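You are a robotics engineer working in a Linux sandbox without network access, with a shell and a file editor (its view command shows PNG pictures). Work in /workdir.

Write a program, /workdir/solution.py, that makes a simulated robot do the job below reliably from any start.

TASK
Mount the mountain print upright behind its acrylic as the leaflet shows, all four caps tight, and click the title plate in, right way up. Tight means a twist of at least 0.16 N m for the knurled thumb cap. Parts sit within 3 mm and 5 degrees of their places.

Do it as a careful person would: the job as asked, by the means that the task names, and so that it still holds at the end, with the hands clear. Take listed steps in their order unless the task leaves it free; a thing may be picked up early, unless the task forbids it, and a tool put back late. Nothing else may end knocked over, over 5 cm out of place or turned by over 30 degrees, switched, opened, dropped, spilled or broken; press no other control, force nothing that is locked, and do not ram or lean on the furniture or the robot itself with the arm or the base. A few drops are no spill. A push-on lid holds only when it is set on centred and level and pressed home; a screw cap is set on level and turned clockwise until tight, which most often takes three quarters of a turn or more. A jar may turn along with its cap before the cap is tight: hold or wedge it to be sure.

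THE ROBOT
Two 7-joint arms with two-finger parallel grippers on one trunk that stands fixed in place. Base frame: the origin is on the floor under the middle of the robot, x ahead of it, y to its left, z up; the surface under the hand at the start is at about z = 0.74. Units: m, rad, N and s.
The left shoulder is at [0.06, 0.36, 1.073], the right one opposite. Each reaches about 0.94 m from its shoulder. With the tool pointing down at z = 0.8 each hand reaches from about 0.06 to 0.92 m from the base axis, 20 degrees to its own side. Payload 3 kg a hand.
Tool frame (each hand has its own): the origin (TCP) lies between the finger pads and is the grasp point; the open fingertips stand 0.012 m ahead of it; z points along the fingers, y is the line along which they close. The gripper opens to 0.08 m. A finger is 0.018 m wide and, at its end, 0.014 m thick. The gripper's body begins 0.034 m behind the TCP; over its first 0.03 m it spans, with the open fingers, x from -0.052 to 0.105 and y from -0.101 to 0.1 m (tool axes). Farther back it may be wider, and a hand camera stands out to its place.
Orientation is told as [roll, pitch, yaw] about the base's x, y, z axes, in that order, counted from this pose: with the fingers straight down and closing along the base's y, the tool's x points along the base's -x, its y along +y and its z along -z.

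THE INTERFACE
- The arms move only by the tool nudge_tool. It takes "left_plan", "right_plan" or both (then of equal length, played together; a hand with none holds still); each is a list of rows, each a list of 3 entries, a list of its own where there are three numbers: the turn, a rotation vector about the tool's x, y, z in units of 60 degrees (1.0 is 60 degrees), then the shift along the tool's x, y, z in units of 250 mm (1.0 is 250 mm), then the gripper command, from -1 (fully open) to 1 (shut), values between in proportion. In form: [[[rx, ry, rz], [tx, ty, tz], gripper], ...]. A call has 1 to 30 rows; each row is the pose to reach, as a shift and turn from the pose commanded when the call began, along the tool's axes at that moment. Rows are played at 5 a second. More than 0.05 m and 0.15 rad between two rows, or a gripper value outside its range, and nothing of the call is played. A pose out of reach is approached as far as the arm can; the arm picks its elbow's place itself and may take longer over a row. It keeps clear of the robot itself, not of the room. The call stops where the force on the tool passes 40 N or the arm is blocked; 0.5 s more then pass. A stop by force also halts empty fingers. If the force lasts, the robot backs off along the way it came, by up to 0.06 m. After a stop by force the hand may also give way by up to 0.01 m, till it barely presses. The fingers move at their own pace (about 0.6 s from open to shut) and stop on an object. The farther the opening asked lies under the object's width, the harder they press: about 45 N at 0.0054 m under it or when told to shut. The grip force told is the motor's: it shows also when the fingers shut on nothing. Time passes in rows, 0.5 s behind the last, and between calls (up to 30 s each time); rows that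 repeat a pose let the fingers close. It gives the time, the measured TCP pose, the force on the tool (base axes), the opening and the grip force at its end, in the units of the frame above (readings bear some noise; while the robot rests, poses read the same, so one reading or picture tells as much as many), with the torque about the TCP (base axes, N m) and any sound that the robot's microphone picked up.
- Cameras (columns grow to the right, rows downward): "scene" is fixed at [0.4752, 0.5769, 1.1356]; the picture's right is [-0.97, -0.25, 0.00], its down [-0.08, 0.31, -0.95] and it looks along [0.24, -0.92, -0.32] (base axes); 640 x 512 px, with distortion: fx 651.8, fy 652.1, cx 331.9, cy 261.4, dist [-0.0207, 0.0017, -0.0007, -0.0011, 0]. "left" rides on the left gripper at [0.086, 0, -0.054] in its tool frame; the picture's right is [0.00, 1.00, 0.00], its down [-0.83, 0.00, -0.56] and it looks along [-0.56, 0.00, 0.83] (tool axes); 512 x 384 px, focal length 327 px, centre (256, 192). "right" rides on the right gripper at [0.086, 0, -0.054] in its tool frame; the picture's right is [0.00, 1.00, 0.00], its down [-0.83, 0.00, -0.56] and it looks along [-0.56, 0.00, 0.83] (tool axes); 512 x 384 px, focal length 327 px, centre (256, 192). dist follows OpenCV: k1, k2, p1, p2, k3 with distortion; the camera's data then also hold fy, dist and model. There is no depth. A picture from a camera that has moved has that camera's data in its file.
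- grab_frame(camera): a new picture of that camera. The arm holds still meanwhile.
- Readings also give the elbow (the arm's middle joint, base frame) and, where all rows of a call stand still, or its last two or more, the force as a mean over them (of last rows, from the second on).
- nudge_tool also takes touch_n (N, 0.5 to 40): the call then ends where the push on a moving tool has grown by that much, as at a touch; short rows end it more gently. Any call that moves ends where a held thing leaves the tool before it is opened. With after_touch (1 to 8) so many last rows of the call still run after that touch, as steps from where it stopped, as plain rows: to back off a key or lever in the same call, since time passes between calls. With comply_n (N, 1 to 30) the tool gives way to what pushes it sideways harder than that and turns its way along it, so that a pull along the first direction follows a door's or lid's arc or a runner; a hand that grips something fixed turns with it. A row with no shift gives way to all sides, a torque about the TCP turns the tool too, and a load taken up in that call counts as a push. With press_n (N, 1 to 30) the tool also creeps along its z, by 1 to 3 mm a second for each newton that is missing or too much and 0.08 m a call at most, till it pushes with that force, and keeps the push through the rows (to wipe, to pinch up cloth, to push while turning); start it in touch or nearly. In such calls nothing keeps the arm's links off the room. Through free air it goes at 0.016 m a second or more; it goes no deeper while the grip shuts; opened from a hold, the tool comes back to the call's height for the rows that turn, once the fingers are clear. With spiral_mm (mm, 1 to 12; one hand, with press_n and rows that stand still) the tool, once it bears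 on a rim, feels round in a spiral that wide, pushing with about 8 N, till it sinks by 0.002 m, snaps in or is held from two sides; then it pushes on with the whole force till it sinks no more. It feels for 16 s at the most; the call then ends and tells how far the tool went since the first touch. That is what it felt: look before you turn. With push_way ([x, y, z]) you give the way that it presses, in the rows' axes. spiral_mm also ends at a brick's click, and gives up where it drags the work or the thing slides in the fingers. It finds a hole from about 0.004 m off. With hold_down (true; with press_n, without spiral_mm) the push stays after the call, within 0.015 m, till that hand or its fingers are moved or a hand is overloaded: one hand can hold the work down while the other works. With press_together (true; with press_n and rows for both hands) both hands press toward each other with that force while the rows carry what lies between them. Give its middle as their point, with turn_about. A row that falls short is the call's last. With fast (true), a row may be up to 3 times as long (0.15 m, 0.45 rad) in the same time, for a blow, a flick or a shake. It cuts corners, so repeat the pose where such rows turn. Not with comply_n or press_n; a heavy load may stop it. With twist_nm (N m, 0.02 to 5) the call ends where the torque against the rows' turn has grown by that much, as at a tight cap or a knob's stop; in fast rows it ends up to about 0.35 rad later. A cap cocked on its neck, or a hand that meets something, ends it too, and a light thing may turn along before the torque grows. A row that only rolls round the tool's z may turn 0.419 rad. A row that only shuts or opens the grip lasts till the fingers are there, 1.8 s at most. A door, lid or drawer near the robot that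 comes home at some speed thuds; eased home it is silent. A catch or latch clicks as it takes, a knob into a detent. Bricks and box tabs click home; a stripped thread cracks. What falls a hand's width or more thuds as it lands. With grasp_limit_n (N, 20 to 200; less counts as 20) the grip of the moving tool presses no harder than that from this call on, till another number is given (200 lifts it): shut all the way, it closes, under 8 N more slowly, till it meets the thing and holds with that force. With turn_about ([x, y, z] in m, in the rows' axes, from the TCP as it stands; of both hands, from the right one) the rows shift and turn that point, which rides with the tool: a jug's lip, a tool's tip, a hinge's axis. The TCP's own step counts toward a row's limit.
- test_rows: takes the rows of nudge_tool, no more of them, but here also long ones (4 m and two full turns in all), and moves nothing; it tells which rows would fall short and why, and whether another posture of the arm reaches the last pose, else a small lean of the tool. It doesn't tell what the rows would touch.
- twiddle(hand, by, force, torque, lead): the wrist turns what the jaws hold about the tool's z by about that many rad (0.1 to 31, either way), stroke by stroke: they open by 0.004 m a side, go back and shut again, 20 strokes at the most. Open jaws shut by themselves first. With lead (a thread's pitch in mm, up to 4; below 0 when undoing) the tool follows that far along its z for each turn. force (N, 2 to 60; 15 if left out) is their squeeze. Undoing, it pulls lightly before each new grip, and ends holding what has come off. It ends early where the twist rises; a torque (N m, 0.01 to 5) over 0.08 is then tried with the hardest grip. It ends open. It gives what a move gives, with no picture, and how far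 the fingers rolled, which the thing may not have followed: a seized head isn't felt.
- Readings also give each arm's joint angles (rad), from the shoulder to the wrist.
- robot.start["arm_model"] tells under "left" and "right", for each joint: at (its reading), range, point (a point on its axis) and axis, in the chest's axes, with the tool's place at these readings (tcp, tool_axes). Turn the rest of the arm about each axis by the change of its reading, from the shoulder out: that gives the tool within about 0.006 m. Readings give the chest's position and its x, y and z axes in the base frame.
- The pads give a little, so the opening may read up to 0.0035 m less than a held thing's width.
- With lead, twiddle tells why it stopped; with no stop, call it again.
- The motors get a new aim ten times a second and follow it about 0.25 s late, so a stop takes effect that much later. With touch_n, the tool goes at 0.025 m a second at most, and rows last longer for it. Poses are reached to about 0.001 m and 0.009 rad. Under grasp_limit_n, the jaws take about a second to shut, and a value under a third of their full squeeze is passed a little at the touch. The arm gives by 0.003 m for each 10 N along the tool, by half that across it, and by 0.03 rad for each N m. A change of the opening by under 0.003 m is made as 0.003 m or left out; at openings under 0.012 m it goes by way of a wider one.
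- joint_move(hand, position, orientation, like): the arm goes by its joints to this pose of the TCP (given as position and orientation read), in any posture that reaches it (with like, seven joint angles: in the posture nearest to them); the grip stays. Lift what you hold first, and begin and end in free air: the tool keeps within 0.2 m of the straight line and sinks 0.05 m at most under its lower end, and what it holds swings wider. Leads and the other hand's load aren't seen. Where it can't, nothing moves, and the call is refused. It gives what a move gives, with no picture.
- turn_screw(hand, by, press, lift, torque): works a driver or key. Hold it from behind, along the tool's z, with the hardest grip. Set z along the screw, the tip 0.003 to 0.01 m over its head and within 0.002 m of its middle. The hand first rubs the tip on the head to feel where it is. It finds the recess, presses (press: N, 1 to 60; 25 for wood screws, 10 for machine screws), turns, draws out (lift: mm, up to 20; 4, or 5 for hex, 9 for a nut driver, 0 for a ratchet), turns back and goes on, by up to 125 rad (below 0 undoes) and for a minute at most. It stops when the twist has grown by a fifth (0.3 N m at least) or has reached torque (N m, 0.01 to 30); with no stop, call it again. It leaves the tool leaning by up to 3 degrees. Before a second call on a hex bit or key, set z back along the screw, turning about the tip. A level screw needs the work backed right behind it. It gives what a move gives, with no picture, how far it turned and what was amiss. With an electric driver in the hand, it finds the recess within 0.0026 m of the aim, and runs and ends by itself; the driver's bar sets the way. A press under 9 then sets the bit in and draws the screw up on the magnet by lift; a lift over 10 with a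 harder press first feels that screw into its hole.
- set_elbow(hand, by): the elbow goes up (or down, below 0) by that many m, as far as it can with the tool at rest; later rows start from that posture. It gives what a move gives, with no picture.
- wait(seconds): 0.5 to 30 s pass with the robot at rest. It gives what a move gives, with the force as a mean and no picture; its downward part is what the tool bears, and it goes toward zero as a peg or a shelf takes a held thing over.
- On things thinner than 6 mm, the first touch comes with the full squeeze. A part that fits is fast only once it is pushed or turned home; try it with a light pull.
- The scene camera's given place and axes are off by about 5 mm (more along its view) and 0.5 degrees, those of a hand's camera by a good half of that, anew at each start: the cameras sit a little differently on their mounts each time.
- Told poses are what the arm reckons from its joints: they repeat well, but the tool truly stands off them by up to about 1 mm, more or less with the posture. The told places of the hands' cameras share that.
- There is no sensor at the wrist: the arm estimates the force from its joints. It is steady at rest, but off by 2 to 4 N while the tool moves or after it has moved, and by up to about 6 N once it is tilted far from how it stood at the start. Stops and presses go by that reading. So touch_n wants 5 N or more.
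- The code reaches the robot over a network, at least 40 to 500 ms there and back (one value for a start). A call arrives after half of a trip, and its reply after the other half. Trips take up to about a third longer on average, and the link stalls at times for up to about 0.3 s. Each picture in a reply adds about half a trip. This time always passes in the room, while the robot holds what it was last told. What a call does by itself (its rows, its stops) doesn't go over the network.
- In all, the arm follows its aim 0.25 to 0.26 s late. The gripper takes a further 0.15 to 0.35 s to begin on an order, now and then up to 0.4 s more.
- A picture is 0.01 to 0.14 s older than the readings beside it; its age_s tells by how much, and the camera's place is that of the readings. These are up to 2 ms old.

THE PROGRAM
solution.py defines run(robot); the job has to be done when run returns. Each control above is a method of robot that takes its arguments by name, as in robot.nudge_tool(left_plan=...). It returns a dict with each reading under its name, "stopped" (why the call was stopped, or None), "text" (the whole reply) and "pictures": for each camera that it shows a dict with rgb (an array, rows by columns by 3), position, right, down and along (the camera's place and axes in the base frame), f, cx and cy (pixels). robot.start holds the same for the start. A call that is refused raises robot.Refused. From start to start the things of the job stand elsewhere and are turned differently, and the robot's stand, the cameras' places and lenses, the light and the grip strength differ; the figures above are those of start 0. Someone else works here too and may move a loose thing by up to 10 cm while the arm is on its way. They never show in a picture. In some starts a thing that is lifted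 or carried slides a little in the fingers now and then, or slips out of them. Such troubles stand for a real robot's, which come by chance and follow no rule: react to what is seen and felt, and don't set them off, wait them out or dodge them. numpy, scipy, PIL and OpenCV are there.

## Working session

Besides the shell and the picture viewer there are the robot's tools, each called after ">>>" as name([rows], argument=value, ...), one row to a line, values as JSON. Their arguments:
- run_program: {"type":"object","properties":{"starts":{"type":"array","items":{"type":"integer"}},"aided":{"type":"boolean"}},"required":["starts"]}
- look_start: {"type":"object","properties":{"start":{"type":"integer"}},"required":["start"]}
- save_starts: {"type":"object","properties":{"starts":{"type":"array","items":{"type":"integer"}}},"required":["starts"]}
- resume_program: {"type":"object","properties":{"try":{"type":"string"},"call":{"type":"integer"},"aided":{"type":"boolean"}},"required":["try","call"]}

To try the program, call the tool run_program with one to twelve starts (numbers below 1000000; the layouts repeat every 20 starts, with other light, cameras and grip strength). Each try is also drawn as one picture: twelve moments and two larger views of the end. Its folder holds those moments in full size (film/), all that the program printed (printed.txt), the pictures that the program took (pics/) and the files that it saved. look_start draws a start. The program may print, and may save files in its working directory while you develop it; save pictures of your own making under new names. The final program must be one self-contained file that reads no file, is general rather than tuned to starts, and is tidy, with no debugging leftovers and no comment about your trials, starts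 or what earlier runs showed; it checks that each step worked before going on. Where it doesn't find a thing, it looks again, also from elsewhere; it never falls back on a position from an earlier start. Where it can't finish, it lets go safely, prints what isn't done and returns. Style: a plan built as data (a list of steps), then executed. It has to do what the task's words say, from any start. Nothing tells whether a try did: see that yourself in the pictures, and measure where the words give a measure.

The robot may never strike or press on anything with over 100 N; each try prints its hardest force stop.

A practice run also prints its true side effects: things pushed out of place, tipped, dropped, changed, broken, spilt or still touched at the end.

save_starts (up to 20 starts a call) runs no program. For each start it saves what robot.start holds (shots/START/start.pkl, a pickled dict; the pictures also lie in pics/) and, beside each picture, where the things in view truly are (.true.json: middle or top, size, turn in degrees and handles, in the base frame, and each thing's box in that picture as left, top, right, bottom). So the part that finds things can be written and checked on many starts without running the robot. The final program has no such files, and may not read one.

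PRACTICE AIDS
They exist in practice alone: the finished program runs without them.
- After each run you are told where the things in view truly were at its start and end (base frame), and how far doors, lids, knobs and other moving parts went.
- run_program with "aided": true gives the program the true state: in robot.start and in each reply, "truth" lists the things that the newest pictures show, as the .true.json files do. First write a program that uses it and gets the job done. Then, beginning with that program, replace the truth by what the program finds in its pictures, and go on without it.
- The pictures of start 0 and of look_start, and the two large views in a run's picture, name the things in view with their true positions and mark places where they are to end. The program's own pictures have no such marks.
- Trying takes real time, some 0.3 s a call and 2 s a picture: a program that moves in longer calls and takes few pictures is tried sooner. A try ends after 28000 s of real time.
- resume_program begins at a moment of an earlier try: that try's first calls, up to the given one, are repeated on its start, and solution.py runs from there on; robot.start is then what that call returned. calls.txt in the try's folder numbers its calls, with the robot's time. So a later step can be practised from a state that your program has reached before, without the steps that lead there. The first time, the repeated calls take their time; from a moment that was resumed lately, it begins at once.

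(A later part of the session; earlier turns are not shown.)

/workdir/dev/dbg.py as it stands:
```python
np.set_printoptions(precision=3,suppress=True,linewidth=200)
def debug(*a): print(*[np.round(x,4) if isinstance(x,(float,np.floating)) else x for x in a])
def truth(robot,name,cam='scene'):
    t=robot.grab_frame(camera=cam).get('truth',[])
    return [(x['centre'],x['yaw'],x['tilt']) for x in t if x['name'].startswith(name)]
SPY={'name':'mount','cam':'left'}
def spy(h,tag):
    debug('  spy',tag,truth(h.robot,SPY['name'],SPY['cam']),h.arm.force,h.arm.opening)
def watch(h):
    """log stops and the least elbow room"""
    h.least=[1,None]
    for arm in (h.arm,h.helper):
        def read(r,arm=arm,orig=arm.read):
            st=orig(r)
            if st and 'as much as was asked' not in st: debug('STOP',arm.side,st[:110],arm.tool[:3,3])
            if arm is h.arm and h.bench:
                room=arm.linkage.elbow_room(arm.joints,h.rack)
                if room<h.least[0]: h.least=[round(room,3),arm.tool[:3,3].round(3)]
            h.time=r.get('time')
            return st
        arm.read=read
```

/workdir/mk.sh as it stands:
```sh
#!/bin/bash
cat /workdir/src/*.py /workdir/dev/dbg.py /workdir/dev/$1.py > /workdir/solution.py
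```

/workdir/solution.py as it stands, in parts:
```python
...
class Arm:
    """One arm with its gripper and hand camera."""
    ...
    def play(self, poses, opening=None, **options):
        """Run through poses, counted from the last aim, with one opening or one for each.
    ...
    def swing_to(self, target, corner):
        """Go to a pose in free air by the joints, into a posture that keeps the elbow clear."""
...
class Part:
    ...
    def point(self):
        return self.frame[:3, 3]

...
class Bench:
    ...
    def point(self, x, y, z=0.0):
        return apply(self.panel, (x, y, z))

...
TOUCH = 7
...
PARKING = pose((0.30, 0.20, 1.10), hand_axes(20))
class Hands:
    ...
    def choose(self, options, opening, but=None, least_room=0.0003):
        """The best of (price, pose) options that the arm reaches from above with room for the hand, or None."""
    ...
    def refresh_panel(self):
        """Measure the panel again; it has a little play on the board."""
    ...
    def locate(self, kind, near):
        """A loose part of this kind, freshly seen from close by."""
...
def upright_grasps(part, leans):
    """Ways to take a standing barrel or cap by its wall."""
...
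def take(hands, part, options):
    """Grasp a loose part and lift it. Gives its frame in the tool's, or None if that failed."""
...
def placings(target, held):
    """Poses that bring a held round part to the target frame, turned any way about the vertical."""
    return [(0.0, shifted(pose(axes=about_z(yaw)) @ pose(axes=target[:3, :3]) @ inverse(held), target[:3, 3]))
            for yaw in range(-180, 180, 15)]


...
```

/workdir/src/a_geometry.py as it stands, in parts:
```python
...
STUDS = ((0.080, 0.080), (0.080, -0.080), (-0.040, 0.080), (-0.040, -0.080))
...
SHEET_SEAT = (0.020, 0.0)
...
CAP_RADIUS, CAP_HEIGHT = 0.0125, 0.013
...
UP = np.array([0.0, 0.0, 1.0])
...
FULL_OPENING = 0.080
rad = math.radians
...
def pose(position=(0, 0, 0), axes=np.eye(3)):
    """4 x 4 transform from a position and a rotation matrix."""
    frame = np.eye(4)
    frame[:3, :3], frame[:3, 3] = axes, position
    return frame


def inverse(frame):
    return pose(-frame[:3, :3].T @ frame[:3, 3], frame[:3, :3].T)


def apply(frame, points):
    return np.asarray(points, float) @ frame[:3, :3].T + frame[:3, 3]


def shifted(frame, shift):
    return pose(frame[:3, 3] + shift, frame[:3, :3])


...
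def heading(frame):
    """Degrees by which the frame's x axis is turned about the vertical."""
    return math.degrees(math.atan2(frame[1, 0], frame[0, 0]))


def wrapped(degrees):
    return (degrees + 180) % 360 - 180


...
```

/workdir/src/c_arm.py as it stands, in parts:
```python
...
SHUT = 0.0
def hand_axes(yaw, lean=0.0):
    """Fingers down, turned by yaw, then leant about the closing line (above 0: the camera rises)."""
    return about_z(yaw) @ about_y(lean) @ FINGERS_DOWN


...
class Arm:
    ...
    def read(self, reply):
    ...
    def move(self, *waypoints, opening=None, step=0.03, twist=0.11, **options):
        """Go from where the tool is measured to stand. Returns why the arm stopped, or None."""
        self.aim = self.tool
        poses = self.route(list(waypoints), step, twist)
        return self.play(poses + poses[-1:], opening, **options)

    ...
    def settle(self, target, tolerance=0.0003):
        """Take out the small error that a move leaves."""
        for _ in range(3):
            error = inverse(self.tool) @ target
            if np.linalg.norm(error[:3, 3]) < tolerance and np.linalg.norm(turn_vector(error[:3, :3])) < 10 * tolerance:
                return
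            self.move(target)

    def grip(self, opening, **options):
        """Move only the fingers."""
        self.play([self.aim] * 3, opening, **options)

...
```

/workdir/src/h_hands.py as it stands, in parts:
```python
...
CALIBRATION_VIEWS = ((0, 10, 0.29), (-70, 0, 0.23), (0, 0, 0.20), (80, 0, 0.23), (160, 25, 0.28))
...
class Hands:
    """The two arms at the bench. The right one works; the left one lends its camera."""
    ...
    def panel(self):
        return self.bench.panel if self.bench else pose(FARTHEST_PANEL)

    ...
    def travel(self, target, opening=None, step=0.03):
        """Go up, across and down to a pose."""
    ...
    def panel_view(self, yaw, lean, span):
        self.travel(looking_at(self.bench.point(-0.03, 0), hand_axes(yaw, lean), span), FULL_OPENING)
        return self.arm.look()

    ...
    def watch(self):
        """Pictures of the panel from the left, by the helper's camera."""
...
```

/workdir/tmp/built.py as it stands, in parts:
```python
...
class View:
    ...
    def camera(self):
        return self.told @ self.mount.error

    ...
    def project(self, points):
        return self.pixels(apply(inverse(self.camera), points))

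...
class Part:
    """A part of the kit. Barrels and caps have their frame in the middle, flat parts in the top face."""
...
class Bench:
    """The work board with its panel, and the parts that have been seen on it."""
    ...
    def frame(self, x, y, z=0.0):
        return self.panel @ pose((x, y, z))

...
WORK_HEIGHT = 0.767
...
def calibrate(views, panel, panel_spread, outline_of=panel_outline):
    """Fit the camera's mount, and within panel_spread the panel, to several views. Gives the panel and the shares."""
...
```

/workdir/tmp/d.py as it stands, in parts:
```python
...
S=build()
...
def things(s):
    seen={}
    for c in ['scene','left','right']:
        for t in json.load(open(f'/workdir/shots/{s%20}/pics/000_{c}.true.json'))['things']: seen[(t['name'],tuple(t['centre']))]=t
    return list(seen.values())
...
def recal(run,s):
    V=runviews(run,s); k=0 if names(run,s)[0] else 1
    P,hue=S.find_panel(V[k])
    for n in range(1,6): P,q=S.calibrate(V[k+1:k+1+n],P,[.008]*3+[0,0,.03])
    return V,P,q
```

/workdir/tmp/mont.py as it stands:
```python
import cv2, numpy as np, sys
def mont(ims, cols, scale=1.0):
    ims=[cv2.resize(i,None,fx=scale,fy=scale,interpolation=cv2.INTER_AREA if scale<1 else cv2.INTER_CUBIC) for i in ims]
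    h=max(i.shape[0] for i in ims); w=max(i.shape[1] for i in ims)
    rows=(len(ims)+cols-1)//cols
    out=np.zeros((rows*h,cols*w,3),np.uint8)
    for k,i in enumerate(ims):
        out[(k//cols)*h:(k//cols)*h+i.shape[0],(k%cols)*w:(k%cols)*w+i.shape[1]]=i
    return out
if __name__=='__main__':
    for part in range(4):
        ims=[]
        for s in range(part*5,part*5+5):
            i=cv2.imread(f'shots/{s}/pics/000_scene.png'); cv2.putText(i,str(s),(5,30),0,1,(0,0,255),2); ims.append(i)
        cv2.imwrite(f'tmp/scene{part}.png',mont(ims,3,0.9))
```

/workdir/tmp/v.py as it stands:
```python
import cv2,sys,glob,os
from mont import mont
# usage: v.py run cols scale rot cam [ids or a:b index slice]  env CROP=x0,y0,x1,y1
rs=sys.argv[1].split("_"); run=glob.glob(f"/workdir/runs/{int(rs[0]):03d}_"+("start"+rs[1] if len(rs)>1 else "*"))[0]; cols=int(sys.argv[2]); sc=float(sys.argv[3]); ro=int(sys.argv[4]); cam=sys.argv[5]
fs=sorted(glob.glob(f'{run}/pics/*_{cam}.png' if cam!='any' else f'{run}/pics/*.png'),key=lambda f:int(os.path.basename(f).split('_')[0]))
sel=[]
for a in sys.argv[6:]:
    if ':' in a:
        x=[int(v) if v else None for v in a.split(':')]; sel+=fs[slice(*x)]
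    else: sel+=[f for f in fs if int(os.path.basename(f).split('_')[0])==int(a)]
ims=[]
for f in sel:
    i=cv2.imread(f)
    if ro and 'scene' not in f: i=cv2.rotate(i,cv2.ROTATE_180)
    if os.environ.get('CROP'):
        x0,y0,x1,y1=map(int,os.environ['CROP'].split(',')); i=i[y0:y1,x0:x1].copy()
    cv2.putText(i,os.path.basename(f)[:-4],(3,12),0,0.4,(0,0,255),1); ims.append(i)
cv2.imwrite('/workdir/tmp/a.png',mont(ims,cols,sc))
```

```bash
cd /workdir && tail -3 runs/022_start7/calls.txt | cut -c1-200; cat runs/022_start7/printed.txt | cut -c1-250 | head -40
cat > dev/c2.py <<'EOF'
def quick(robot,P=(0.675,-0.326,0.767)):
    h=Hands(robot); watch(h)
    h.travel(pose((0.58,-0.36,WORK_HEIGHT+0.36),hand_axes(0,12)),FULL_OPENING)
    b=h.bench=Bench(pose(P),30)
    views=[h.panel_view(*v) for v in CALIBRATION_VIEWS]
    b.panel,sh=calibrate(views,b.panel,[.004,.004,0,0,0,.02],covered_panel_outline)
    debug(b.panel[:3,3],np.array(sh))
    b.mounted=[Part('acrylic',b.frame(*SHEET_SEAT,0.026))]
    return h
def run(robot):
    h=quick(robot); b=h.bench; arm=h.arm
    for k,stud in enumerate(STUDS):
        seat=b.frame(*stud,0.026+CAP_HEIGHT/2)
        tool=pose(seat[:3,3]+UP*0.0085,hand_axes(60))
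        h.travel(shifted(tool,UP*0.02),0.04); arm.move(tool,step=0.005); arm.settle(tool)
        arm.grip(SHUT,grasp_limit_n=200)
        m0=arm.moment[2]; y0=heading(arm.tool); out=[]
        aim=arm.aim
        for i in range(1,(40 if k==2 else 14)):
            r=robot.nudge_tool(right_plan=[[[0,0,0.04/rad(60)],[0,0,0],1]]*3); arm.read(r)
            out.append('%.1f:%.2f'%(wrapped(y0-heading(arm.tool)),arm.moment[2]-m0))
            if 'sound' in r['text'].lower() or 'crack' in r['text'].lower(): out.append(r['text'][-150:])
        debug(k,round(m0,3),' '.join(out))
        arm.grip(0.04); debug('open',arm.moment)
        arm.move(shifted(arm.tool,UP*0.04),step=0.01)
EOF
./mk.sh c2
```

```text
507 1179.0 s joint_move
508 1180.5 s nudge_tool
509 1180.5 s grab_frame
[ 0.675 -0.326  0.767] [0.922 0.814 0.789 0.954 0.968]
   in hand [-0.241 -0.151 -0.69 ] -0.0662 0.5
held [0.    0.    0.009] 0.0241
   in hand [-1.709  0.129  0.351] -0.5399 0.9318
down True [-0.094 -0.47   4.   ] [-1.  -1.4  0.3]
twiddle [-0.294 -0.77   1.4  ] 0.0383 [-1.3 -1.8 -0.2] [ 0.1  -0.2   0.04] 639.5 None [('stops so far', '1, the hardest at 72 N'), ('fingers rolled', 18.151), ('strokes', 7)]
time: 639.5
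left_position: [0.3004, 0.2004, 1.1002]
left_orientation: [-0.004, 0.004, 0.349]
left_force: [0.5, 0.9, 1.8]
left_mean force: [0.46, 0.83, 1.81]
left_moment: [0.02, 0.18, 0.13]
left_gripper_width: 0.08
left_grasp_force: 0.0
left_joint angles: [0.543, -0.881, 0.035, 2.742, 0.033, 1.281, 0.902]
left_elbow: [-0.1059, 0.456, 1.337]
right_position: [0.7549, -0.2466, 0.8094]
right_orientation: [0.014, 0.001, -1.922]
right_force: [-1.3, -1.8, -0.2]
right_mean force: [-1.2, -1.69, -0.17]
right_moment: [0.1, -0.2, 0.04]
right_gripper_width: 0.0383
right_grasp_force: 0.1
right_joint angles: 
STOP right the twist at the wrist rose to the torque asked for [ 0.754 -0.247  0.808]
twiddle [-1.194 -0.97   0.3  ] 0.0379 [-0.5 -1.2  0. ] [ 0.1  -0.11  0.08] 687.2 the twist at the wrist rose to the torque asked for [('stops so far', '1, the hardest at 72 N'), ('fingers rolled', 7.592), ('strokes', 5)]
time: 687.2
left_position: [0.3004, 0.2004, 1.1002]
left_orientation: [-0.004, 0.004, 0.349]
left_force: [0.5, 0.6, 1.0]
left_mean force: [0.36, 0.55, 1.06]
left_moment: [0.05, 0.07, 0.03]
left_gripper_width: 0.08
left_grasp_force: 0.0
left_joint angles: [0.541, -0.881, 0.035, 2.742, 0.033, 1.281, 0.902]
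left_elbow: [-0.1059, 0.456, 1.337]
right_position: [0.754, -0.2468, 0.8083]
right_orientation: [-0.014, -0.018, 0.832]
right_force: [-0.5, -1.2, 0.0]
right_mean force: [-0.79, -1.16, -0.18]
```

>>> resume_program(try="022_start7", call=509)

```text
start 7: the program ran to its end; ended at 1263 s after 135 calls; force stops 0; side effects: none; picture: runs/023_start7/film.png
truly, at the start (base frame, m): spacer barrel middle [0.656, -0.179, 0.759], turned -76.0 degrees; spacer barrel middle [0.492, -0.099, 0.759], turned 5.0 degrees; spacer barrel middle [0.538, -0.193, 0.759], turned -39.0 degrees; spacer barrel middle [0.518, 0.084, 0.759], turned -45.0 degrees; mountain print middle [0.705, -0.037, 0.775], turned -90.0 degrees; acrylic cover middle [0.705, -0.617, 0.775], turned -90.0 degrees; knurled thumb cap middle [0.545, -0.527, 0.755], turned -90.0 degrees; knurled thumb cap middle [0.537, -0.6, 0.755], turned -179.0 degrees; knurled thumb cap middle [0.545, -0.647, 0.755], turned -90.0 degrees; knurled thumb cap middle [0.545, -0.707, 0.755], turned -90.0 degrees; title plate middle [0.52, -0.327, 0.759], turned -90.0 degrees; studded oak panel middle [0.675, -0.327, 0.775], turned -90.0 degrees; standoff job board middle [0.655, -0.327, 0.757], turned -90.0 degrees
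truly, at the end (base frame, m): spacer barrel middle [0.747, -0.247, 0.777], turned -90.0 degrees; spacer barrel middle [0.627, -0.248, 0.777], turned 8.0 degrees; spacer barrel middle [0.629, -0.408, 0.777], turned -82.0 degrees; mountain print middle [0.689, -0.327, 0.788], turned -89.0 degrees; acrylic cover middle [0.689, -0.327, 0.791], turned -89.0 degrees; knurled thumb cap middle [0.747, -0.247, 0.799], turned -78.0 degrees; knurled thumb cap middle [0.749, -0.407, 0.799], turned 79.0 degrees; knurled thumb cap middle [0.679, -0.167, 0.761], turned -128.0 degrees; knurled thumb cap middle [0.629, -0.408, 0.799], turned -57.0 degrees; title plate middle [0.514, -0.329, 0.759], turned -89.0 degrees; studded oak panel middle [0.668, -0.328, 0.775], turned -89.0 degrees; standoff job board middle [0.649, -0.328, 0.757], turned -89.0 degrees; leaflet middle [0.937, -0.254, 0.873], turned -89.0 degrees
[ 0.668 -0.327  0.767] [0.947 0.922 0.895 0.96  0.969]
0 -0.09 1.9:0.15 4.2:0.16 6.6:0.14 8.9:0.11 11.1:0.25 13.2:0.28 15.7:0.36 18.0:0.44 19.9:0.21 22.2:0.55 24.5:0.47 26.9:0.38 29.2:0.40
open [ 0.22 -0.07  0.05]
1 -0.08 1.7:0.14 4.4:0.28 6.5:0.22 8.4:0.39 11.1:0.30 13.3:0.29 15.6:0.21 17.9:0.13 20.2:0.36 22.7:0.20 24.8:0.05 27.1:0.25 29.5:0.10
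open [ 0.17 -0.04 -0.09]
2 0.09 1.9:-0.06 4.1:-0.11 6.5:-0.11 8.6:-0.06 10.9:-0.06 13.6:0.04 15.6:0.07 17.7:0.14 20.3:0.07 22.4:0.04 25.0:-0.01 26.9:0.04 29.5:-0.03 31.7:-0.01 33.9:0.00 36.2:-0.01 38.7:-0.02 40.8:-0.04 43.2:0.00 45.3:0.01 47.8:0.04 50.0:0.04 52.5:0.07 54.5:0.08 57.1:0.10 59.1:0.09 61.7:0.07 63.7:0.04 65.9:0.02 68.2:0.05 70.5:0.03 73.2:-0.02 75.2:-0.03 77.7:0.00 79.7:-0.02 82.2:-0.01 84.1:-0.06 86.7:-0.03 89.0:-0.05
open [ 0.15 -0.14  0.  ]
3 -0.04 2.2:0.05 4.4:0.07 6.7:0.19 8.8:0.13 11.3:0.13 13.4:0.29 15.6:0.27 18.1:0.21 20.4:0.22 22.9:0.16 24.9:0.27 27.3:0.11 29.6:0.17
open [0.03 0.08 0.06]
```

```bash
cd /workdir && ls runs/022_start7/pics | grep png | tr '\n' ' '; grep -E "in hand|down" runs/022_start7/printed.txt
```

```text
407_right.png 410_right.png 413_right.png 417_right.png 420_right.png 423_right.png 426_right.png 431_right.png 437_right.png 445_right.png 459_right.png 462_right.png 466_right.png 472_right.png 480_right.png 495_right.png 498_right.png 502_right.png 508_right.png 516_right.png 530_right.png 533_right.png 537_right.png 543_right.png 551_right.png 565_right.png    in hand [-0.241 -0.151 -0.69 ] -0.0662 0.5
   in hand [-1.709  0.129  0.351] -0.5399 0.9318
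down True [-0.094 -0.47   4.   ] [-1.  -1.4  0.3]
   in hand [-0.405  0.085 -0.943] -0.0403 0.6316
   in hand [-2.084  0.09   0.116] -0.614 0.9752
down True [0.232 0.349 8.201] [-0.1 -2.3 -0.8]
   in hand [-0.649 -0.021 -0.458] -0.6837 0.6455
   in hand [-1.911  0.121  0.323] -1.1854 0.913
down True [ 0.419 -0.366  3.897] [ 0.7 -1.6 -0.3]
   in hand [-0.42   0.079 -0.605] -0.2669 0.6627
   in hand [-1.889 -0.026  0.328] -0.6664 0.8696
down True [0.026 0.815 8.102] [ 1.1 -2.6 -0.6]
```

```bash
cd /workdir && export PYTHONPATH=$PYTHONPATH:tmp && CROP=156,60,356,260 python tmp/v.py 22 4 2 0 right 437 445 459 466 480 516 551 565
```

```text
(no output)
```

View /workdir/tmp/a.png

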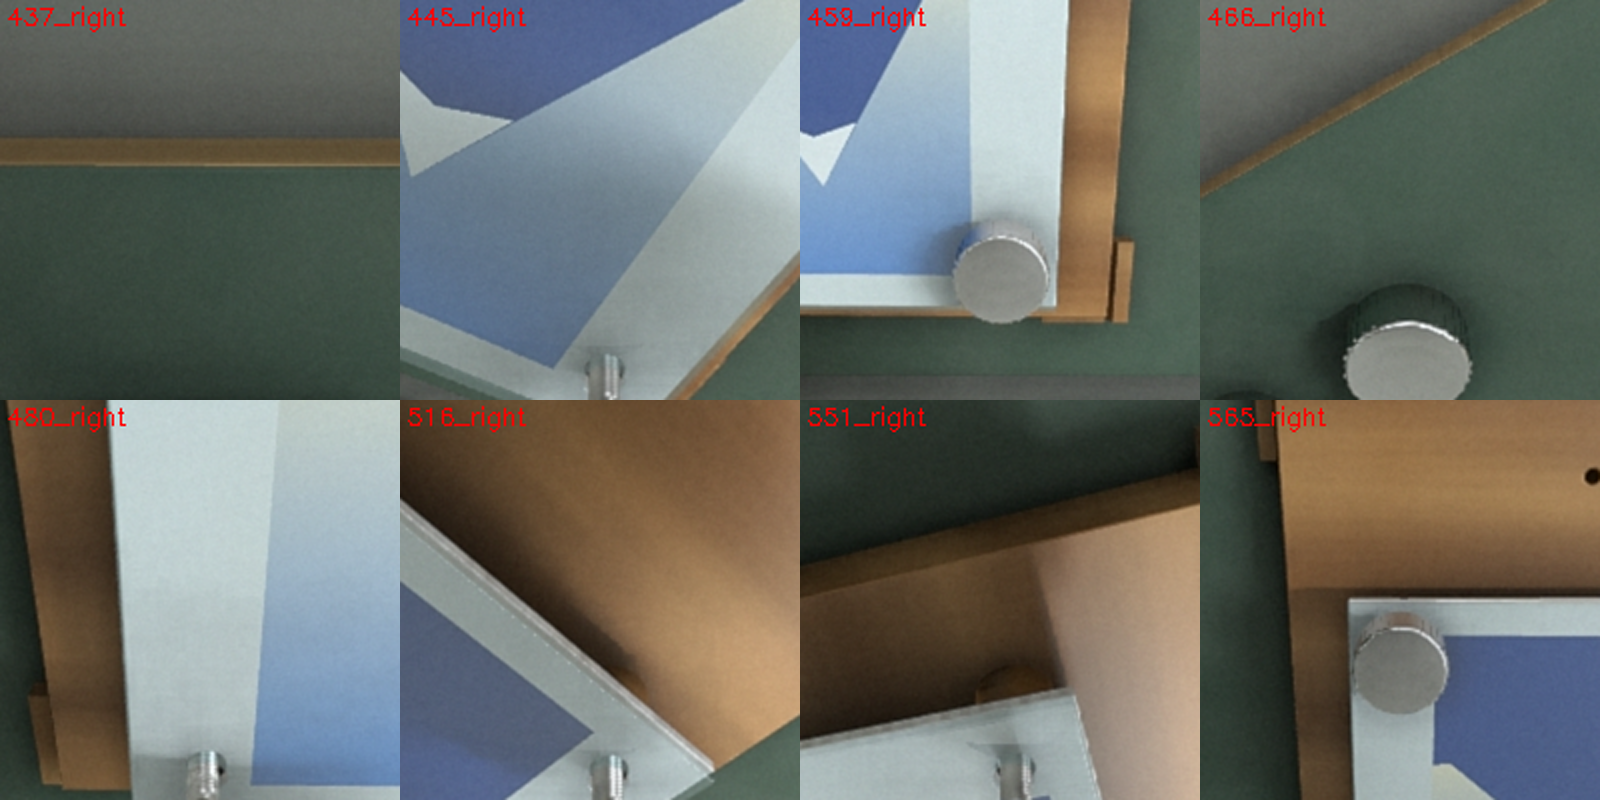

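```bash
cd /workdir && export PYTHONPATH=$PYTHONPATH:tmp && CROP=176,210,336,384 python tmp/v.py 22 4 2.5 0 right 437 445 472 480 508 516 543 551
```

```text
(no output)
```

View /workdir/tmp/a.png

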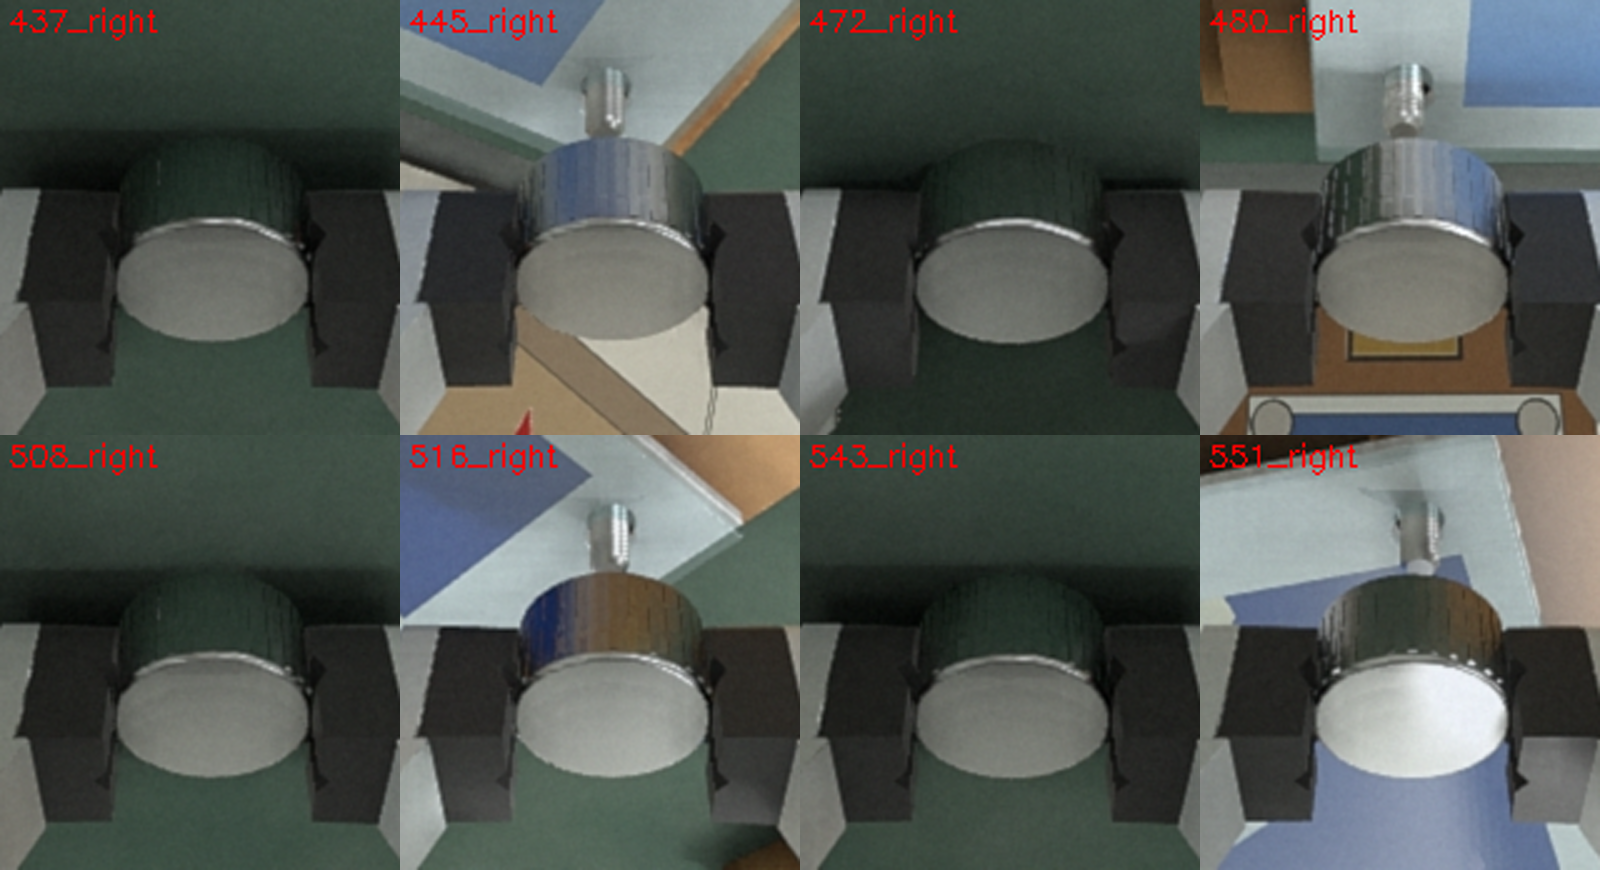

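```bash
cd /workdir && cat > dev/quick.py <<'EOF'
def quick(robot,P=(0.675,-0.326,0.767),sheets=2):
    h=Hands(robot); watch(h)
    h.helper.swing_to(PARKING,h.rack)
    h.travel(pose((0.58,-0.36,WORK_HEIGHT+0.36),hand_axes(0,12)),FULL_OPENING)
    b=h.bench=Bench(pose(P),30)
    views=[h.panel_view(*v) for v in CALIBRATION_VIEWS]
    b.panel,sh=calibrate(views,b.panel,[.004,.004,0,0,0,.02],covered_panel_outline)
    debug(b.panel[:3,3],np.array(sh))
    if sheets==2: b.mounted=[Part('acrylic',b.frame(*SHEET_SEAT,0.026))]
    return h
EOF
cat > mk.sh <<'EOF'
#!/bin/bash
cat /workdir/src/*.py /workdir/dev/dbg.py /workdir/dev/quick.py /workdir/dev/$1.py > /workdir/solution.py
EOF
cat > dev/c3.py <<'EOF'
def capyaw(robot,p):
    t=truth(robot,'knur','right')
    t=[x for x in t if np.linalg.norm(np.array(x[0])[:2]-p[:2])<0.01]
    return (t[0][1],t[0][0][2]) if t else None
def run(robot):
    h=quick(robot); b=h.bench; arm=h.arm
    for k,stud in enumerate(STUDS[:3]):
        if k: h.refresh_panel()
        part=h.locate('cap',b.point(*stud))
        held=take(h,part,upright_grasps(part,(0,)))
        seat=b.frame(*stud,0.026+CAP_HEIGHT/2)
        tool=h.choose(placings(seat,held),0.04,least_room=-0.004)
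        h.travel(shifted(tool,UP*0.02),step=0.02)
        err=np.array([0,0.0018*(k==2),0])
        arm.move(shifted(tool,UP*0.011+err)); arm.settle(shifted(tool,UP*0.011+err),0.0002)
        st=arm.move(shifted(tool,err),step=0.002,touch_n=TOUCH)
        debug('down',bool(st),(arm.tool-tool)[:3,3]*1000,arm.force)
        if arm.tool[2,3]-tool[2,3]>0.006:
            st=arm.play([arm.aim]*3,press_n=8,spiral_mm=3)
            debug('spiral',st,(arm.tool-tool)[:3,3]*1000,arm.force,arm.text[-200:].replace('\n','|'))
        def tw(by,torque):
            r=robot.twiddle(hand='right',by=by,force=15,torque=torque,lead=1.0); 
            Arm.read(arm,r)
            debug('tw',torque,round((arm.tool-tool)[2,3]*1000,1),r['time'],(r['stopped'] or '')[:30],r['fingers rolled'],r['strokes'],capyaw(robot,seat[:3,3]),r.get('sound'),[x for x in r if 'sound' in x or 'heard' in x])
            return r['stopped']
        for _ in range(3):
            if tw(31,(0.12,0.26,0.26)[k]): break
        if k==0:
            for t in (0.16,0.2,0.3,0.4,0.6,0.9): tw(3,t)
        if k==1:
            tw(1,0.26); tw(1,0.26)
            def mom(): return np.mean([robot.wait(seconds=0.5)['right_moment'][2] for _ in range(8)])
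            m0=mom(); arm.grip(SHUT,grasp_limit_n=200); y0=heading(arm.tool); out=['%.2f'%(mom()-m0)]
            for i in range(8):
                r=robot.nudge_tool(right_plan=[[[0,0,0.06/rad(60)],[0,0,0],1]]*3); arm.read(r)
                out.append('%.1f:%.2f:%s'%(wrapped(y0-heading(arm.tool)),mom()-m0,capyaw(robot,seat[:3,3])[0]))
            debug(' '.join(out)); arm.grip(0.04)
        arm.asked=arm.opening
        arm.move(shifted(arm.tool,UP*0.04),step=0.01)
        b.mounted.append(Part('cap',seat))
EOF
./mk.sh c3
```

```text
(no output)
```

>>> resume_program(try="021_start7", call=355, aided=true)

```text
start 7: the program ran to its end; ended at 1235 s after 235 calls; force stops 0; side effects: none; picture: runs/024_start7/film.png
truly, at the start (base frame, m): spacer barrel middle [0.656, -0.179, 0.759], turned -76.0 degrees; spacer barrel middle [0.492, -0.099, 0.759], turned 5.0 degrees; spacer barrel middle [0.538, -0.193, 0.759], turned -39.0 degrees; spacer barrel middle [0.518, 0.084, 0.759], turned -45.0 degrees; mountain print middle [0.705, -0.037, 0.775], turned -90.0 degrees; acrylic cover middle [0.705, -0.617, 0.775], turned -90.0 degrees; knurled thumb cap middle [0.545, -0.527, 0.755], turned -90.0 degrees; knurled thumb cap middle [0.537, -0.6, 0.755], turned -179.0 degrees; knurled thumb cap middle [0.545, -0.647, 0.755], turned -90.0 degrees; knurled thumb cap middle [0.545, -0.707, 0.755], turned -90.0 degrees; title plate middle [0.52, -0.327, 0.759], turned -90.0 degrees; studded oak panel middle [0.675, -0.327, 0.775], turned -90.0 degrees; standoff job board middle [0.655, -0.327, 0.757], turned -90.0 degrees
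truly, at the end (base frame, m): spacer barrel middle [0.753, -0.248, 0.777], turned -91.0 degrees; spacer barrel middle [0.633, -0.248, 0.777], turned 8.0 degrees; spacer barrel middle [0.633, -0.408, 0.777], turned -83.0 degrees; mountain print middle [0.694, -0.328, 0.788], turned -90.0 degrees; acrylic cover middle [0.694, -0.328, 0.791], turned -90.0 degrees; knurled thumb cap middle [0.753, -0.248, 0.799], turned -94.0 degrees; knurled thumb cap middle [0.633, -0.248, 0.799], turned -43.0 degrees; title plate middle [0.519, -0.328, 0.759], turned -90.0 degrees; studded oak panel middle [0.673, -0.328, 0.775], turned -90.0 degrees; standoff job board middle [0.654, -0.327, 0.757], turned -90.0 degrees; leaflet middle [0.937, -0.254, 0.873], turned -89.0 degrees
[ 0.675 -0.326  0.767] [0.939 0.885 0.893 0.972 0.945]
   in hand [-0.448 -0.214 -0.839] -0.4469 0.5937
down True [ 0.121 -0.259  3.799] [ 0.3 -0.6  0.1]
tw 0.12 0.8 642.4  17.977 7 (-24.0, 0.801) None []
tw 0.12 -0.4 690.5 the twist at the wrist rose to 6.789 5 (-69.0, 0.799) None []
tw 0.16 -0.6 705.0 the twist at the wrist rose to 0.716 2 (-79.0, 0.799) None []
tw 0.2 -0.4 717.2 the twist at the wrist rose to 0.017 2 (-80.0, 0.799) None []
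tw 0.3 -0.8 729.0  3.002 2 (-83.0, 0.799) None []
tw 0.4 -0.5 754.2  3.002 3 (-85.0, 0.799) None []
tw 0.6 -0.5 779.0  3.002 3 (-93.0, 0.799) None []
tw 0.9 -0.5 802.2  3.002 3 (-94.0, 0.799) None []
refresh [-1.566 -1.5  ] -0.1434 0.9266
   in hand [-0.491 -0.297 -0.777] -0.2019 0.6
down True [ 0.16  -0.143  3.898] [ 0.4 -0.5  1. ]
tw 0.26 0.6 908.0  17.977 7 (-102.0, 0.801) None []
tw 0.26 -1.2 961.7 the twist at the wrist rose to 7.226 6 (-160.0, 0.799) None []
tw 0.26 -1.3 969.7  0.995 1 (-160.0, 0.799) None []
tw 0.26 -1.1 977.6  0.995 1 (-160.0, 0.799) None []
0.01 3.6:-0.03:-160.0 7.0:-0.11:-160.0 10.4:-0.13:-160.0 13.9:-0.03:-160.0 17.3:0.00:-160.0 20.4:-0.01:-160.0 24.1:-0.01:-160.0 27.4:0.08:-160.0
refresh [ 0.23 -0.08] 0.0691 0.9284
   in hand [-0.033 -0.265 -0.733] -0.2852 0.65
down True [0.215 1.466 8.899] [ 0.1 -1.7 -1.1]
STOP right stopped in row 3 (right hand): it sank and bears again, or is held from two sides; the commanded pose is now t [ 0.633 -0.248  0.812]
spiral stopped in row 3 (right hand): it sank and bears again, or is held from two sides; the commanded pose is now the measured one [-1.385 -0.734  5.199] [ 2.5 -1.3 -0.3] 0, 1.0, -0.0001], [0.0, 0.0001, 1.0]]|stops so far: 1, the hardest at 72 N|stopped in row 3 (right hand): it sank and bears again, or is held from two sides; the commanded pose is now the measured one
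tw 0.26 2.3 1187.1  18.675 7 (-27.0, 0.8) None []
tw 0.26 1.1 1233.2 the twist at the wrist rose to 6.807 5 (-43.0, 0.799) None []
```

```bash
cd /workdir && export PYTHONPATH=$PYTHONPATH:tmp && ls runs/024_start7/pics | grep png | tr '\n' ' '; sed -n '425,470p' runs/024_start7/calls.txt | tr '\n' ';'; CROP=146,210,366,384 python tmp/v.py 24 6 1.2 0 right 8:44
```

```text
408_right.png 411_right.png 414_right.png 418_right.png 421_right.png 425_right.png 428_right.png 433_right.png 439_right.png 452_right.png 455_right.png 457_right.png 459_right.png 462_right.png 464_right.png 467_right.png 469_right.png 474_right.png 477_right.png 480_right.png 486_right.png 492_right.png 504_right.png 507_right.png 509_right.png 511_right.png 538_right.png 549_right.png 559_right.png 569_right.png 579_right.png 589_right.png 599_right.png 610_right.png 616_right.png 619_right.png 622_right.png 626_right.png 632_right.png 645_right.png 647_right.png 425 814.4 s grab_frame;426 818.0 s joint_move;427 818.9 s nudge_tool;428 819.0 s grab_frame;429 820.6 s nudge_tool;430 821.9 s joint_move;431 823.2 s nudge_tool;432 824.2 s nudge_tool;433 824.2 s grab_frame;434 826.4 s nudge_tool;435 827.4 s nudge_tool;436 828.4 s nudge_tool;437 829.3 s nudge_tool;438 830.9 s nudge_tool;439 830.9 s grab_frame;440 832.7 s nudge_tool;441 834.6 s nudge_tool;442 836.7 s joint_move;443 838.0 s nudge_tool;444 839.0 s nudge_tool;445 839.9 s nudge_tool;446 840.9 s nudge_tool;447 841.8 s nudge_tool;448 843.8 s nudge_tool;449 908.0 s twiddle;450 908.0 s grab_frame;451 961.7 s twiddle;452 961.8 s grab_frame;453 969.7 s twiddle;454 969.7 s grab_frame;455 977.6 s twiddle;456 977.7 s grab_frame;457 978.8 s wait;458 979.8 s wait;459 980.9 s wait;460 981.9 s wait;461 983.0 s wait;462 984.0 s wait;463 985.0 s wait;464 986.1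 s wait;465 987.6 s nudge_tool;466 988.7 s wait;467 989.7 s wait;468 990.8 s wait;469 991.8 s wait;470 992.9 s wait;
```

View /workdir/tmp/a.png

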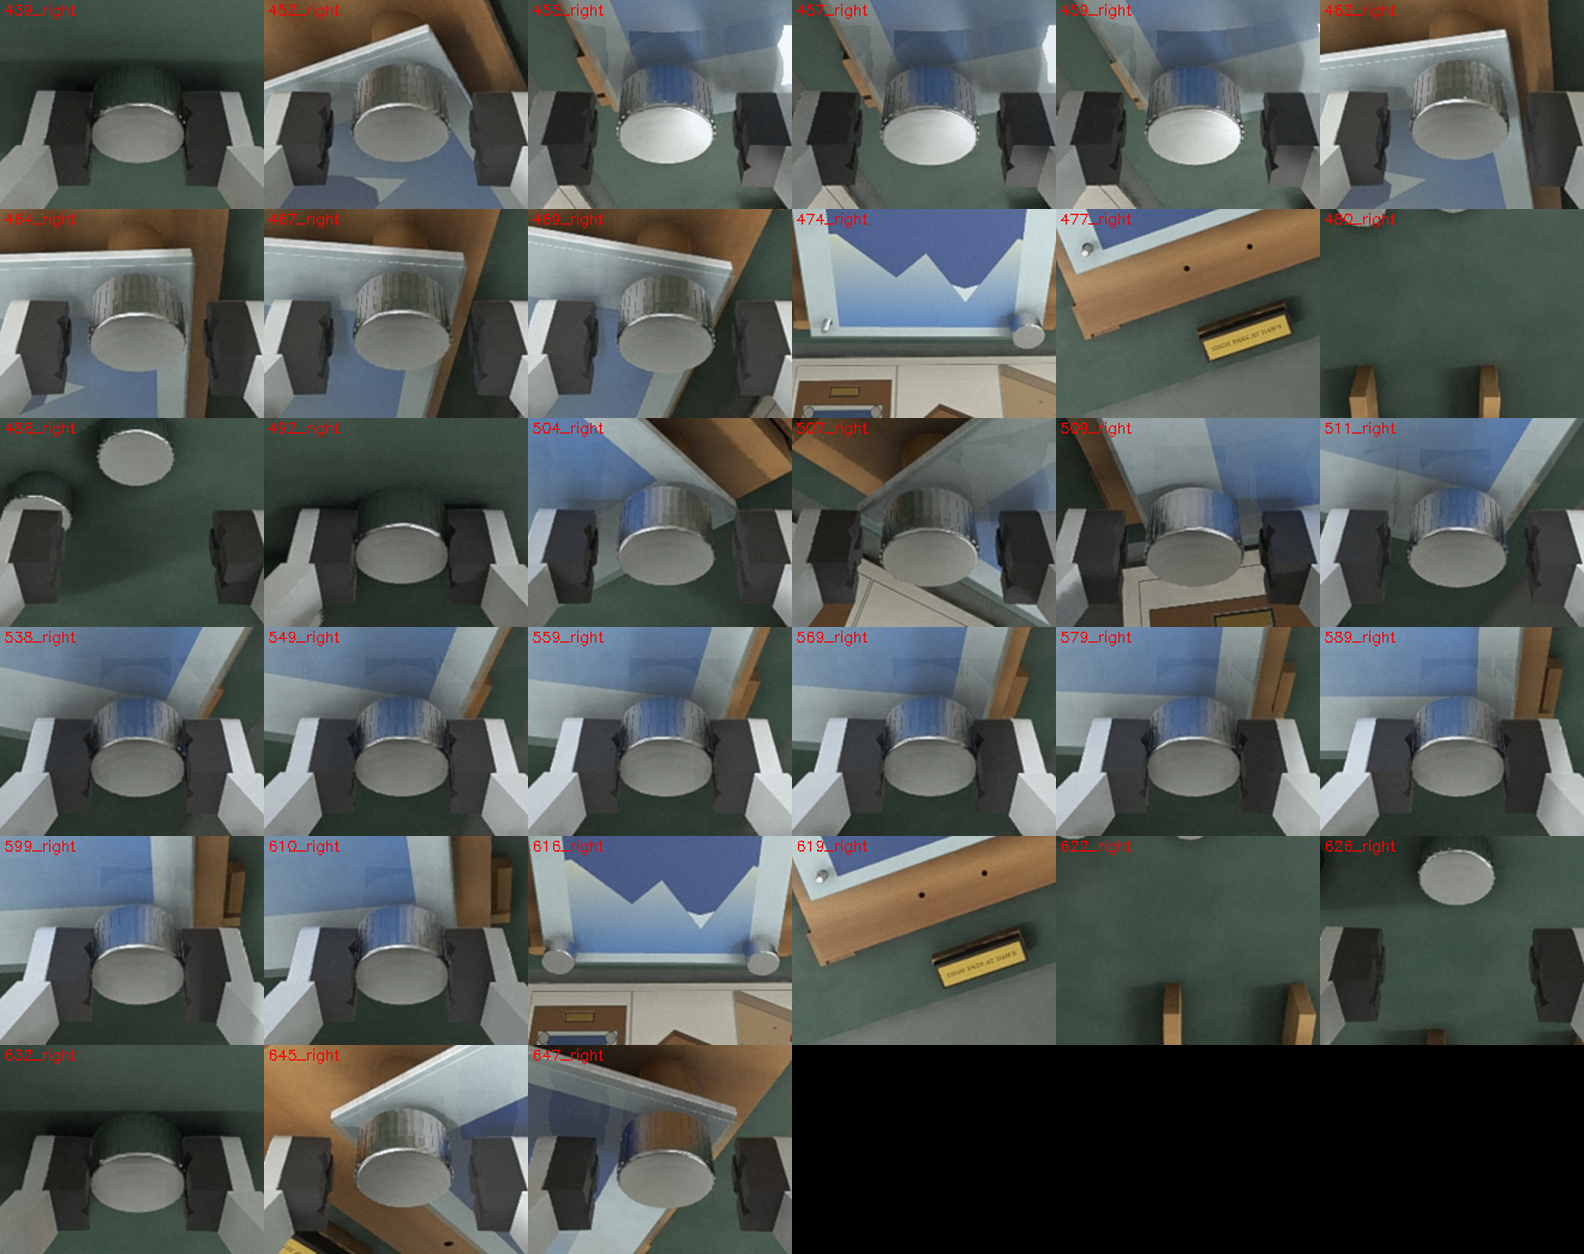

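```bash
cd /workdir && tail -1 runs/024_start7/calls.txt; cat > dev/c4.py <<'EOF'
def capyaw(robot,p):
    t=truth(robot,'knur','right')
    t=[x for x in t if np.linalg.norm(np.array(x[0])[:2]-p[:2])<0.01]
    return t[0][1] if t else None
def run(robot):
    h=quick(robot); b=h.bench; arm=h.arm
    b.mounted+=[Part('cap',b.frame(*s,0.0325)) for s in STUDS[:3]]
    for k,stud in ((3,STUDS[3]),(1,STUDS[1]),(2,STUDS[2])):
        seat=b.frame(*stud,0.026+CAP_HEIGHT/2)
        if k==3:
            part=h.locate('cap',b.point(*stud))
            held=take(h,part,upright_grasps(part,(0,)))
            tool=h.choose(placings(seat,held),0.04,least_room=-0.004)
            h.travel(shifted(tool,UP*0.02),step=0.02)
            arm.move(shifted(tool,UP*0.011)); arm.settle(shifted(tool,UP*0.011),0.0002)
            st=arm.move(tool,step=0.002,touch_n=TOUCH)
            debug('down',bool(st),(arm.tool-tool)[:3,3]*1000,arm.force)
            for by in (17,5):
                r=robot.twiddle(hand='right',by=by,force=15,torque=0.07,lead=1.0); Arm.read(arm,r)
                debug('tw',round((arm.tool-tool)[2,3]*1000,1),(r['stopped'] or '')[:30],r['fingers rolled'],capyaw(robot,seat[:3,3]))
            arm.asked=arm.opening; arm.move(shifted(arm.tool,UP*0.03))
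        tool=pose(seat[:3,3]+UP*0.0085,hand_axes(140))
        h.travel(shifted(tool,UP*0.02),0.04); arm.move(tool,step=0.005); arm.settle(tool)
        out=[str(capyaw(robot,seat[:3,3]))]
        for i,t in enumerate((0.1,0.1,0.1,0.15,0.15,0.2,0.2,0.25,0.3,0.4,0.5,0.7,1.0) if k==3 else (0.2,0.3,0.4,0.5,0.7)):
            arm.move(tool,opening=0.036); arm.grip(SHUT,grasp_limit_n=200); y0=heading(arm.tool); m0=arm.moment[2]
            r=robot.nudge_tool(right_plan=[[[0,0,0.05*j/rad(60)],[0,0,0],1] for j in range(1,25)],twist_nm=t); st=Arm.read(arm,r)
            out.append('|%s %s %.0f m%.2f %s'%(t,'S' if st else '-',wrapped(y0-heading(arm.tool)),arm.moment[2]-m0,capyaw(robot,seat[:3,3])))
            if 'crack' in r['text']: out.append('CRACK')
            arm.grip(0.036)
        debug(k,r['right_grasp_force'],' '.join(out))
        arm.move(shifted(arm.tool,UP*0.04),step=0.01)
EOF
./mk.sh c4
```

```text
590 1235.0 s nudge_tool
```

>>> resume_program(try="024_start7", call=590, aided=true)

```text
start 7: the program ran to its end; ended at 1640 s after 190 calls; force stops 0; side effects: none; picture: runs/025_start7/film.png
truly, at the start (base frame, m): spacer barrel middle [0.656, -0.179, 0.759], turned -76.0 degrees; spacer barrel middle [0.492, -0.099, 0.759], turned 5.0 degrees; spacer barrel middle [0.538, -0.193, 0.759], turned -39.0 degrees; spacer barrel middle [0.518, 0.084, 0.759], turned -45.0 degrees; mountain print middle [0.705, -0.037, 0.775], turned -90.0 degrees; acrylic cover middle [0.705, -0.617, 0.775], turned -90.0 degrees; knurled thumb cap middle [0.545, -0.527, 0.755], turned -90.0 degrees; knurled thumb cap middle [0.537, -0.6, 0.755], turned -179.0 degrees; knurled thumb cap middle [0.545, -0.647, 0.755], turned -90.0 degrees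; knurled thumb cap middle [0.545, -0.707, 0.755], turned -90.0 degrees; title plate middle [0.52, -0.327, 0.759], turned -90.0 degrees; studded oak panel middle [0.675, -0.327, 0.775], turned -90.0 degrees; standoff job board middle [0.655, -0.327, 0.757], turned -90.0 degrees
truly, at the end (base frame, m): spacer barrel middle [0.753, -0.247, 0.777], turned -91.0 degrees; spacer barrel middle [0.633, -0.247, 0.777], turned 8.0 degrees; spacer barrel middle [0.633, -0.406, 0.777], turned -83.0 degrees; mountain print middle [0.693, -0.326, 0.788], turned -90.0 degrees; acrylic cover middle [0.694, -0.326, 0.791], turned -90.0 degrees; knurled thumb cap middle [0.753, -0.247, 0.799], turned -94.0 degrees; knurled thumb cap middle [0.633, -0.247, 0.799], turned -49.0 degrees; knurled thumb cap middle [0.633, -0.407, 0.799], turned -73.0 degrees; title plate middle [0.518, -0.328, 0.759], turned -90.0 degrees; studded oak panel middle [0.673, -0.327, 0.775], turned -90.0 degrees; standoff job board middle [0.653, -0.328, 0.757], turned -90.0 degrees; leaflet middle [0.937, -0.254, 0.873], turned -89.0 degrees
[ 0.673 -0.327  0.767] [0.933 0.95  0.919 0.973 0.954]
   in hand [-1.369  0.167 -0.214] -0.8269 0.8066
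down True [ 0.326 -0.271  3.9  ] [-0.1 -1.9 -0.8]
tw 1.7  15.533 132.0
tw 1.0  4.992 -153.0
3 30.8 -153.0 |0.1 S 34 m0.10 173.0 |0.1 S 49 m0.08 123.0 |0.1 S 17 m0.11 106.0 |0.15 S 49 m0.06 57.0 |0.15 S 63 m0.09 -6.0 |0.2 S 63 m-0.27 -68.0 |0.2 S 3 m-0.11 -69.0 |0.25 S 4 m-0.23 -70.0 |0.3 S 6 m-0.31 -70.0 |0.4 S 6 m-0.17 -71.0 |0.5 - 68 m0.12 -72.0 |0.7 - 68 m0.22 -73.0 |1.0 - 68 m0.28 -73.0
1 31.3 -160.0 |0.2 S 5 m-0.14 -162.0 |0.3 S 6 m0.05 -162.0 |0.4 S 6 m-0.06 -162.0 |0.5 - 68 m0.19 -163.0 |0.7 - 68 m0.21 -163.0
2 31.3 -46.0 |0.2 S 0 m-0.10 -47.0 |0.3 S 1 m-0.08 -47.0 |0.4 - 68 m0.05 -48.0 |0.5 - 69 m0.10 -49.0 |0.7 - 69 m0.11 -49.0
```

```bash
cd /workdir
export PYTHONPATH=$PYTHONPATH:tmp && cat > tmp/t1.py <<'EOF'
from d import *
ims=[]
for run,s in [(10,0),(10,10),(10,13),(10,16),(10,17),(10,18),(10,4),(10,8),(21,7),(19,5)]:
    try: V,P,q=recal(run,s)
    except Exception as e: print(run,s,e); continue
    t=[t for t in things(s) if t['name'].startswith('title')][0]
    c=np.array(t['centre']); best=[]
    for v in V:
        p=v.project(c); d=np.linalg.norm(v.camera[:3,3]-c)
        if 50<p[0]<460 and 40<p[1]<300 and S.apply(S.inverse(v.camera),c)[2]>0: best.append((d,v,p))
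    best.sort(key=lambda b:b[0])
    print(run,s,t['yaw'],t['tilt'],t['size'],[round(b[0],2) for b in best])
    for d,v,p in best[:2]:
        r=int(0.05*327/d)
        im=cv2.getRectSubPix(v.rgb.astype(np.uint8)[:,:,::-1].copy(),(2*r,2*r),tuple(map(float,p)))
        im=cv2.resize(im,(320,320),interpolation=cv2.INTER_CUBIC); cv2.putText(im,str(s),(3,14),0,0.5,(0,0,255),1); ims.append(im)
cv2.imwrite('tmp/a.png',mont(ims,5,1))
EOF
python tmp/t1.py
```

```text
10 0 1.0 10 [0.072, 0.022, 0.016] [np.float64(0.26), np.float64(0.28), np.float64(0.3), np.float64(0.32), np.float64(0.34), np.float64(0.46), np.float64(0.46)]
10 10 88.0 35 [0.072, 0.022, 0.016] [np.float64(0.24), np.float64(0.25), np.float64(0.27), np.float64(0.29), np.float64(0.3), np.float64(0.33), np.float64(0.33), np.float64(0.45), np.float64(0.52)]
10 13 -151.0 0 [0.072, 0.022, 0.016] [np.float64(0.3), np.float64(0.31), np.float64(0.36), np.float64(0.37), np.float64(0.45)]
10 16 -149.0 10 [0.072, 0.022, 0.016] [np.float64(0.29), np.float64(0.29), np.float64(0.33), np.float64(0.37), np.float64(0.45)]
10 17 89.0 0 [0.072, 0.022, 0.016] [np.float64(0.29), np.float64(0.29), np.float64(0.33), np.float64(0.43), np.float64(0.45)]
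10 18 -177.0 9 [0.072, 0.022, 0.016] [np.float64(0.23), np.float64(0.25), np.float64(0.28), np.float64(0.3), np.float64(0.32), np.float64(0.34), np.float64(0.38), np.float64(0.45)]
10 4 -90.0 0 [0.072, 0.022, 0.016] [np.float64(0.25), np.float64(0.25), np.float64(0.27), np.float64(0.29), np.float64(0.31), np.float64(0.32), np.float64(0.45), np.float64(0.49)]
10 8 -90.0 0 [0.072, 0.022, 0.016] [np.float64(0.25), np.float64(0.25), np.float64(0.27), np.float64(0.29), np.float64(0.31), np.float64(0.32), np.float64(0.36), np.float64(0.45)]
21 7 -90.0 0 [0.072, 0.022, 0.016] [np.float64(0.25), np.float64(0.26), np.float64(0.28), np.float64(0.3), np.float64(0.3), np.float64(0.31), np.float64(0.31), np.float64(0.44), np.float64(0.49)]
19 5 cannot unpack non-iterable NoneType object
```

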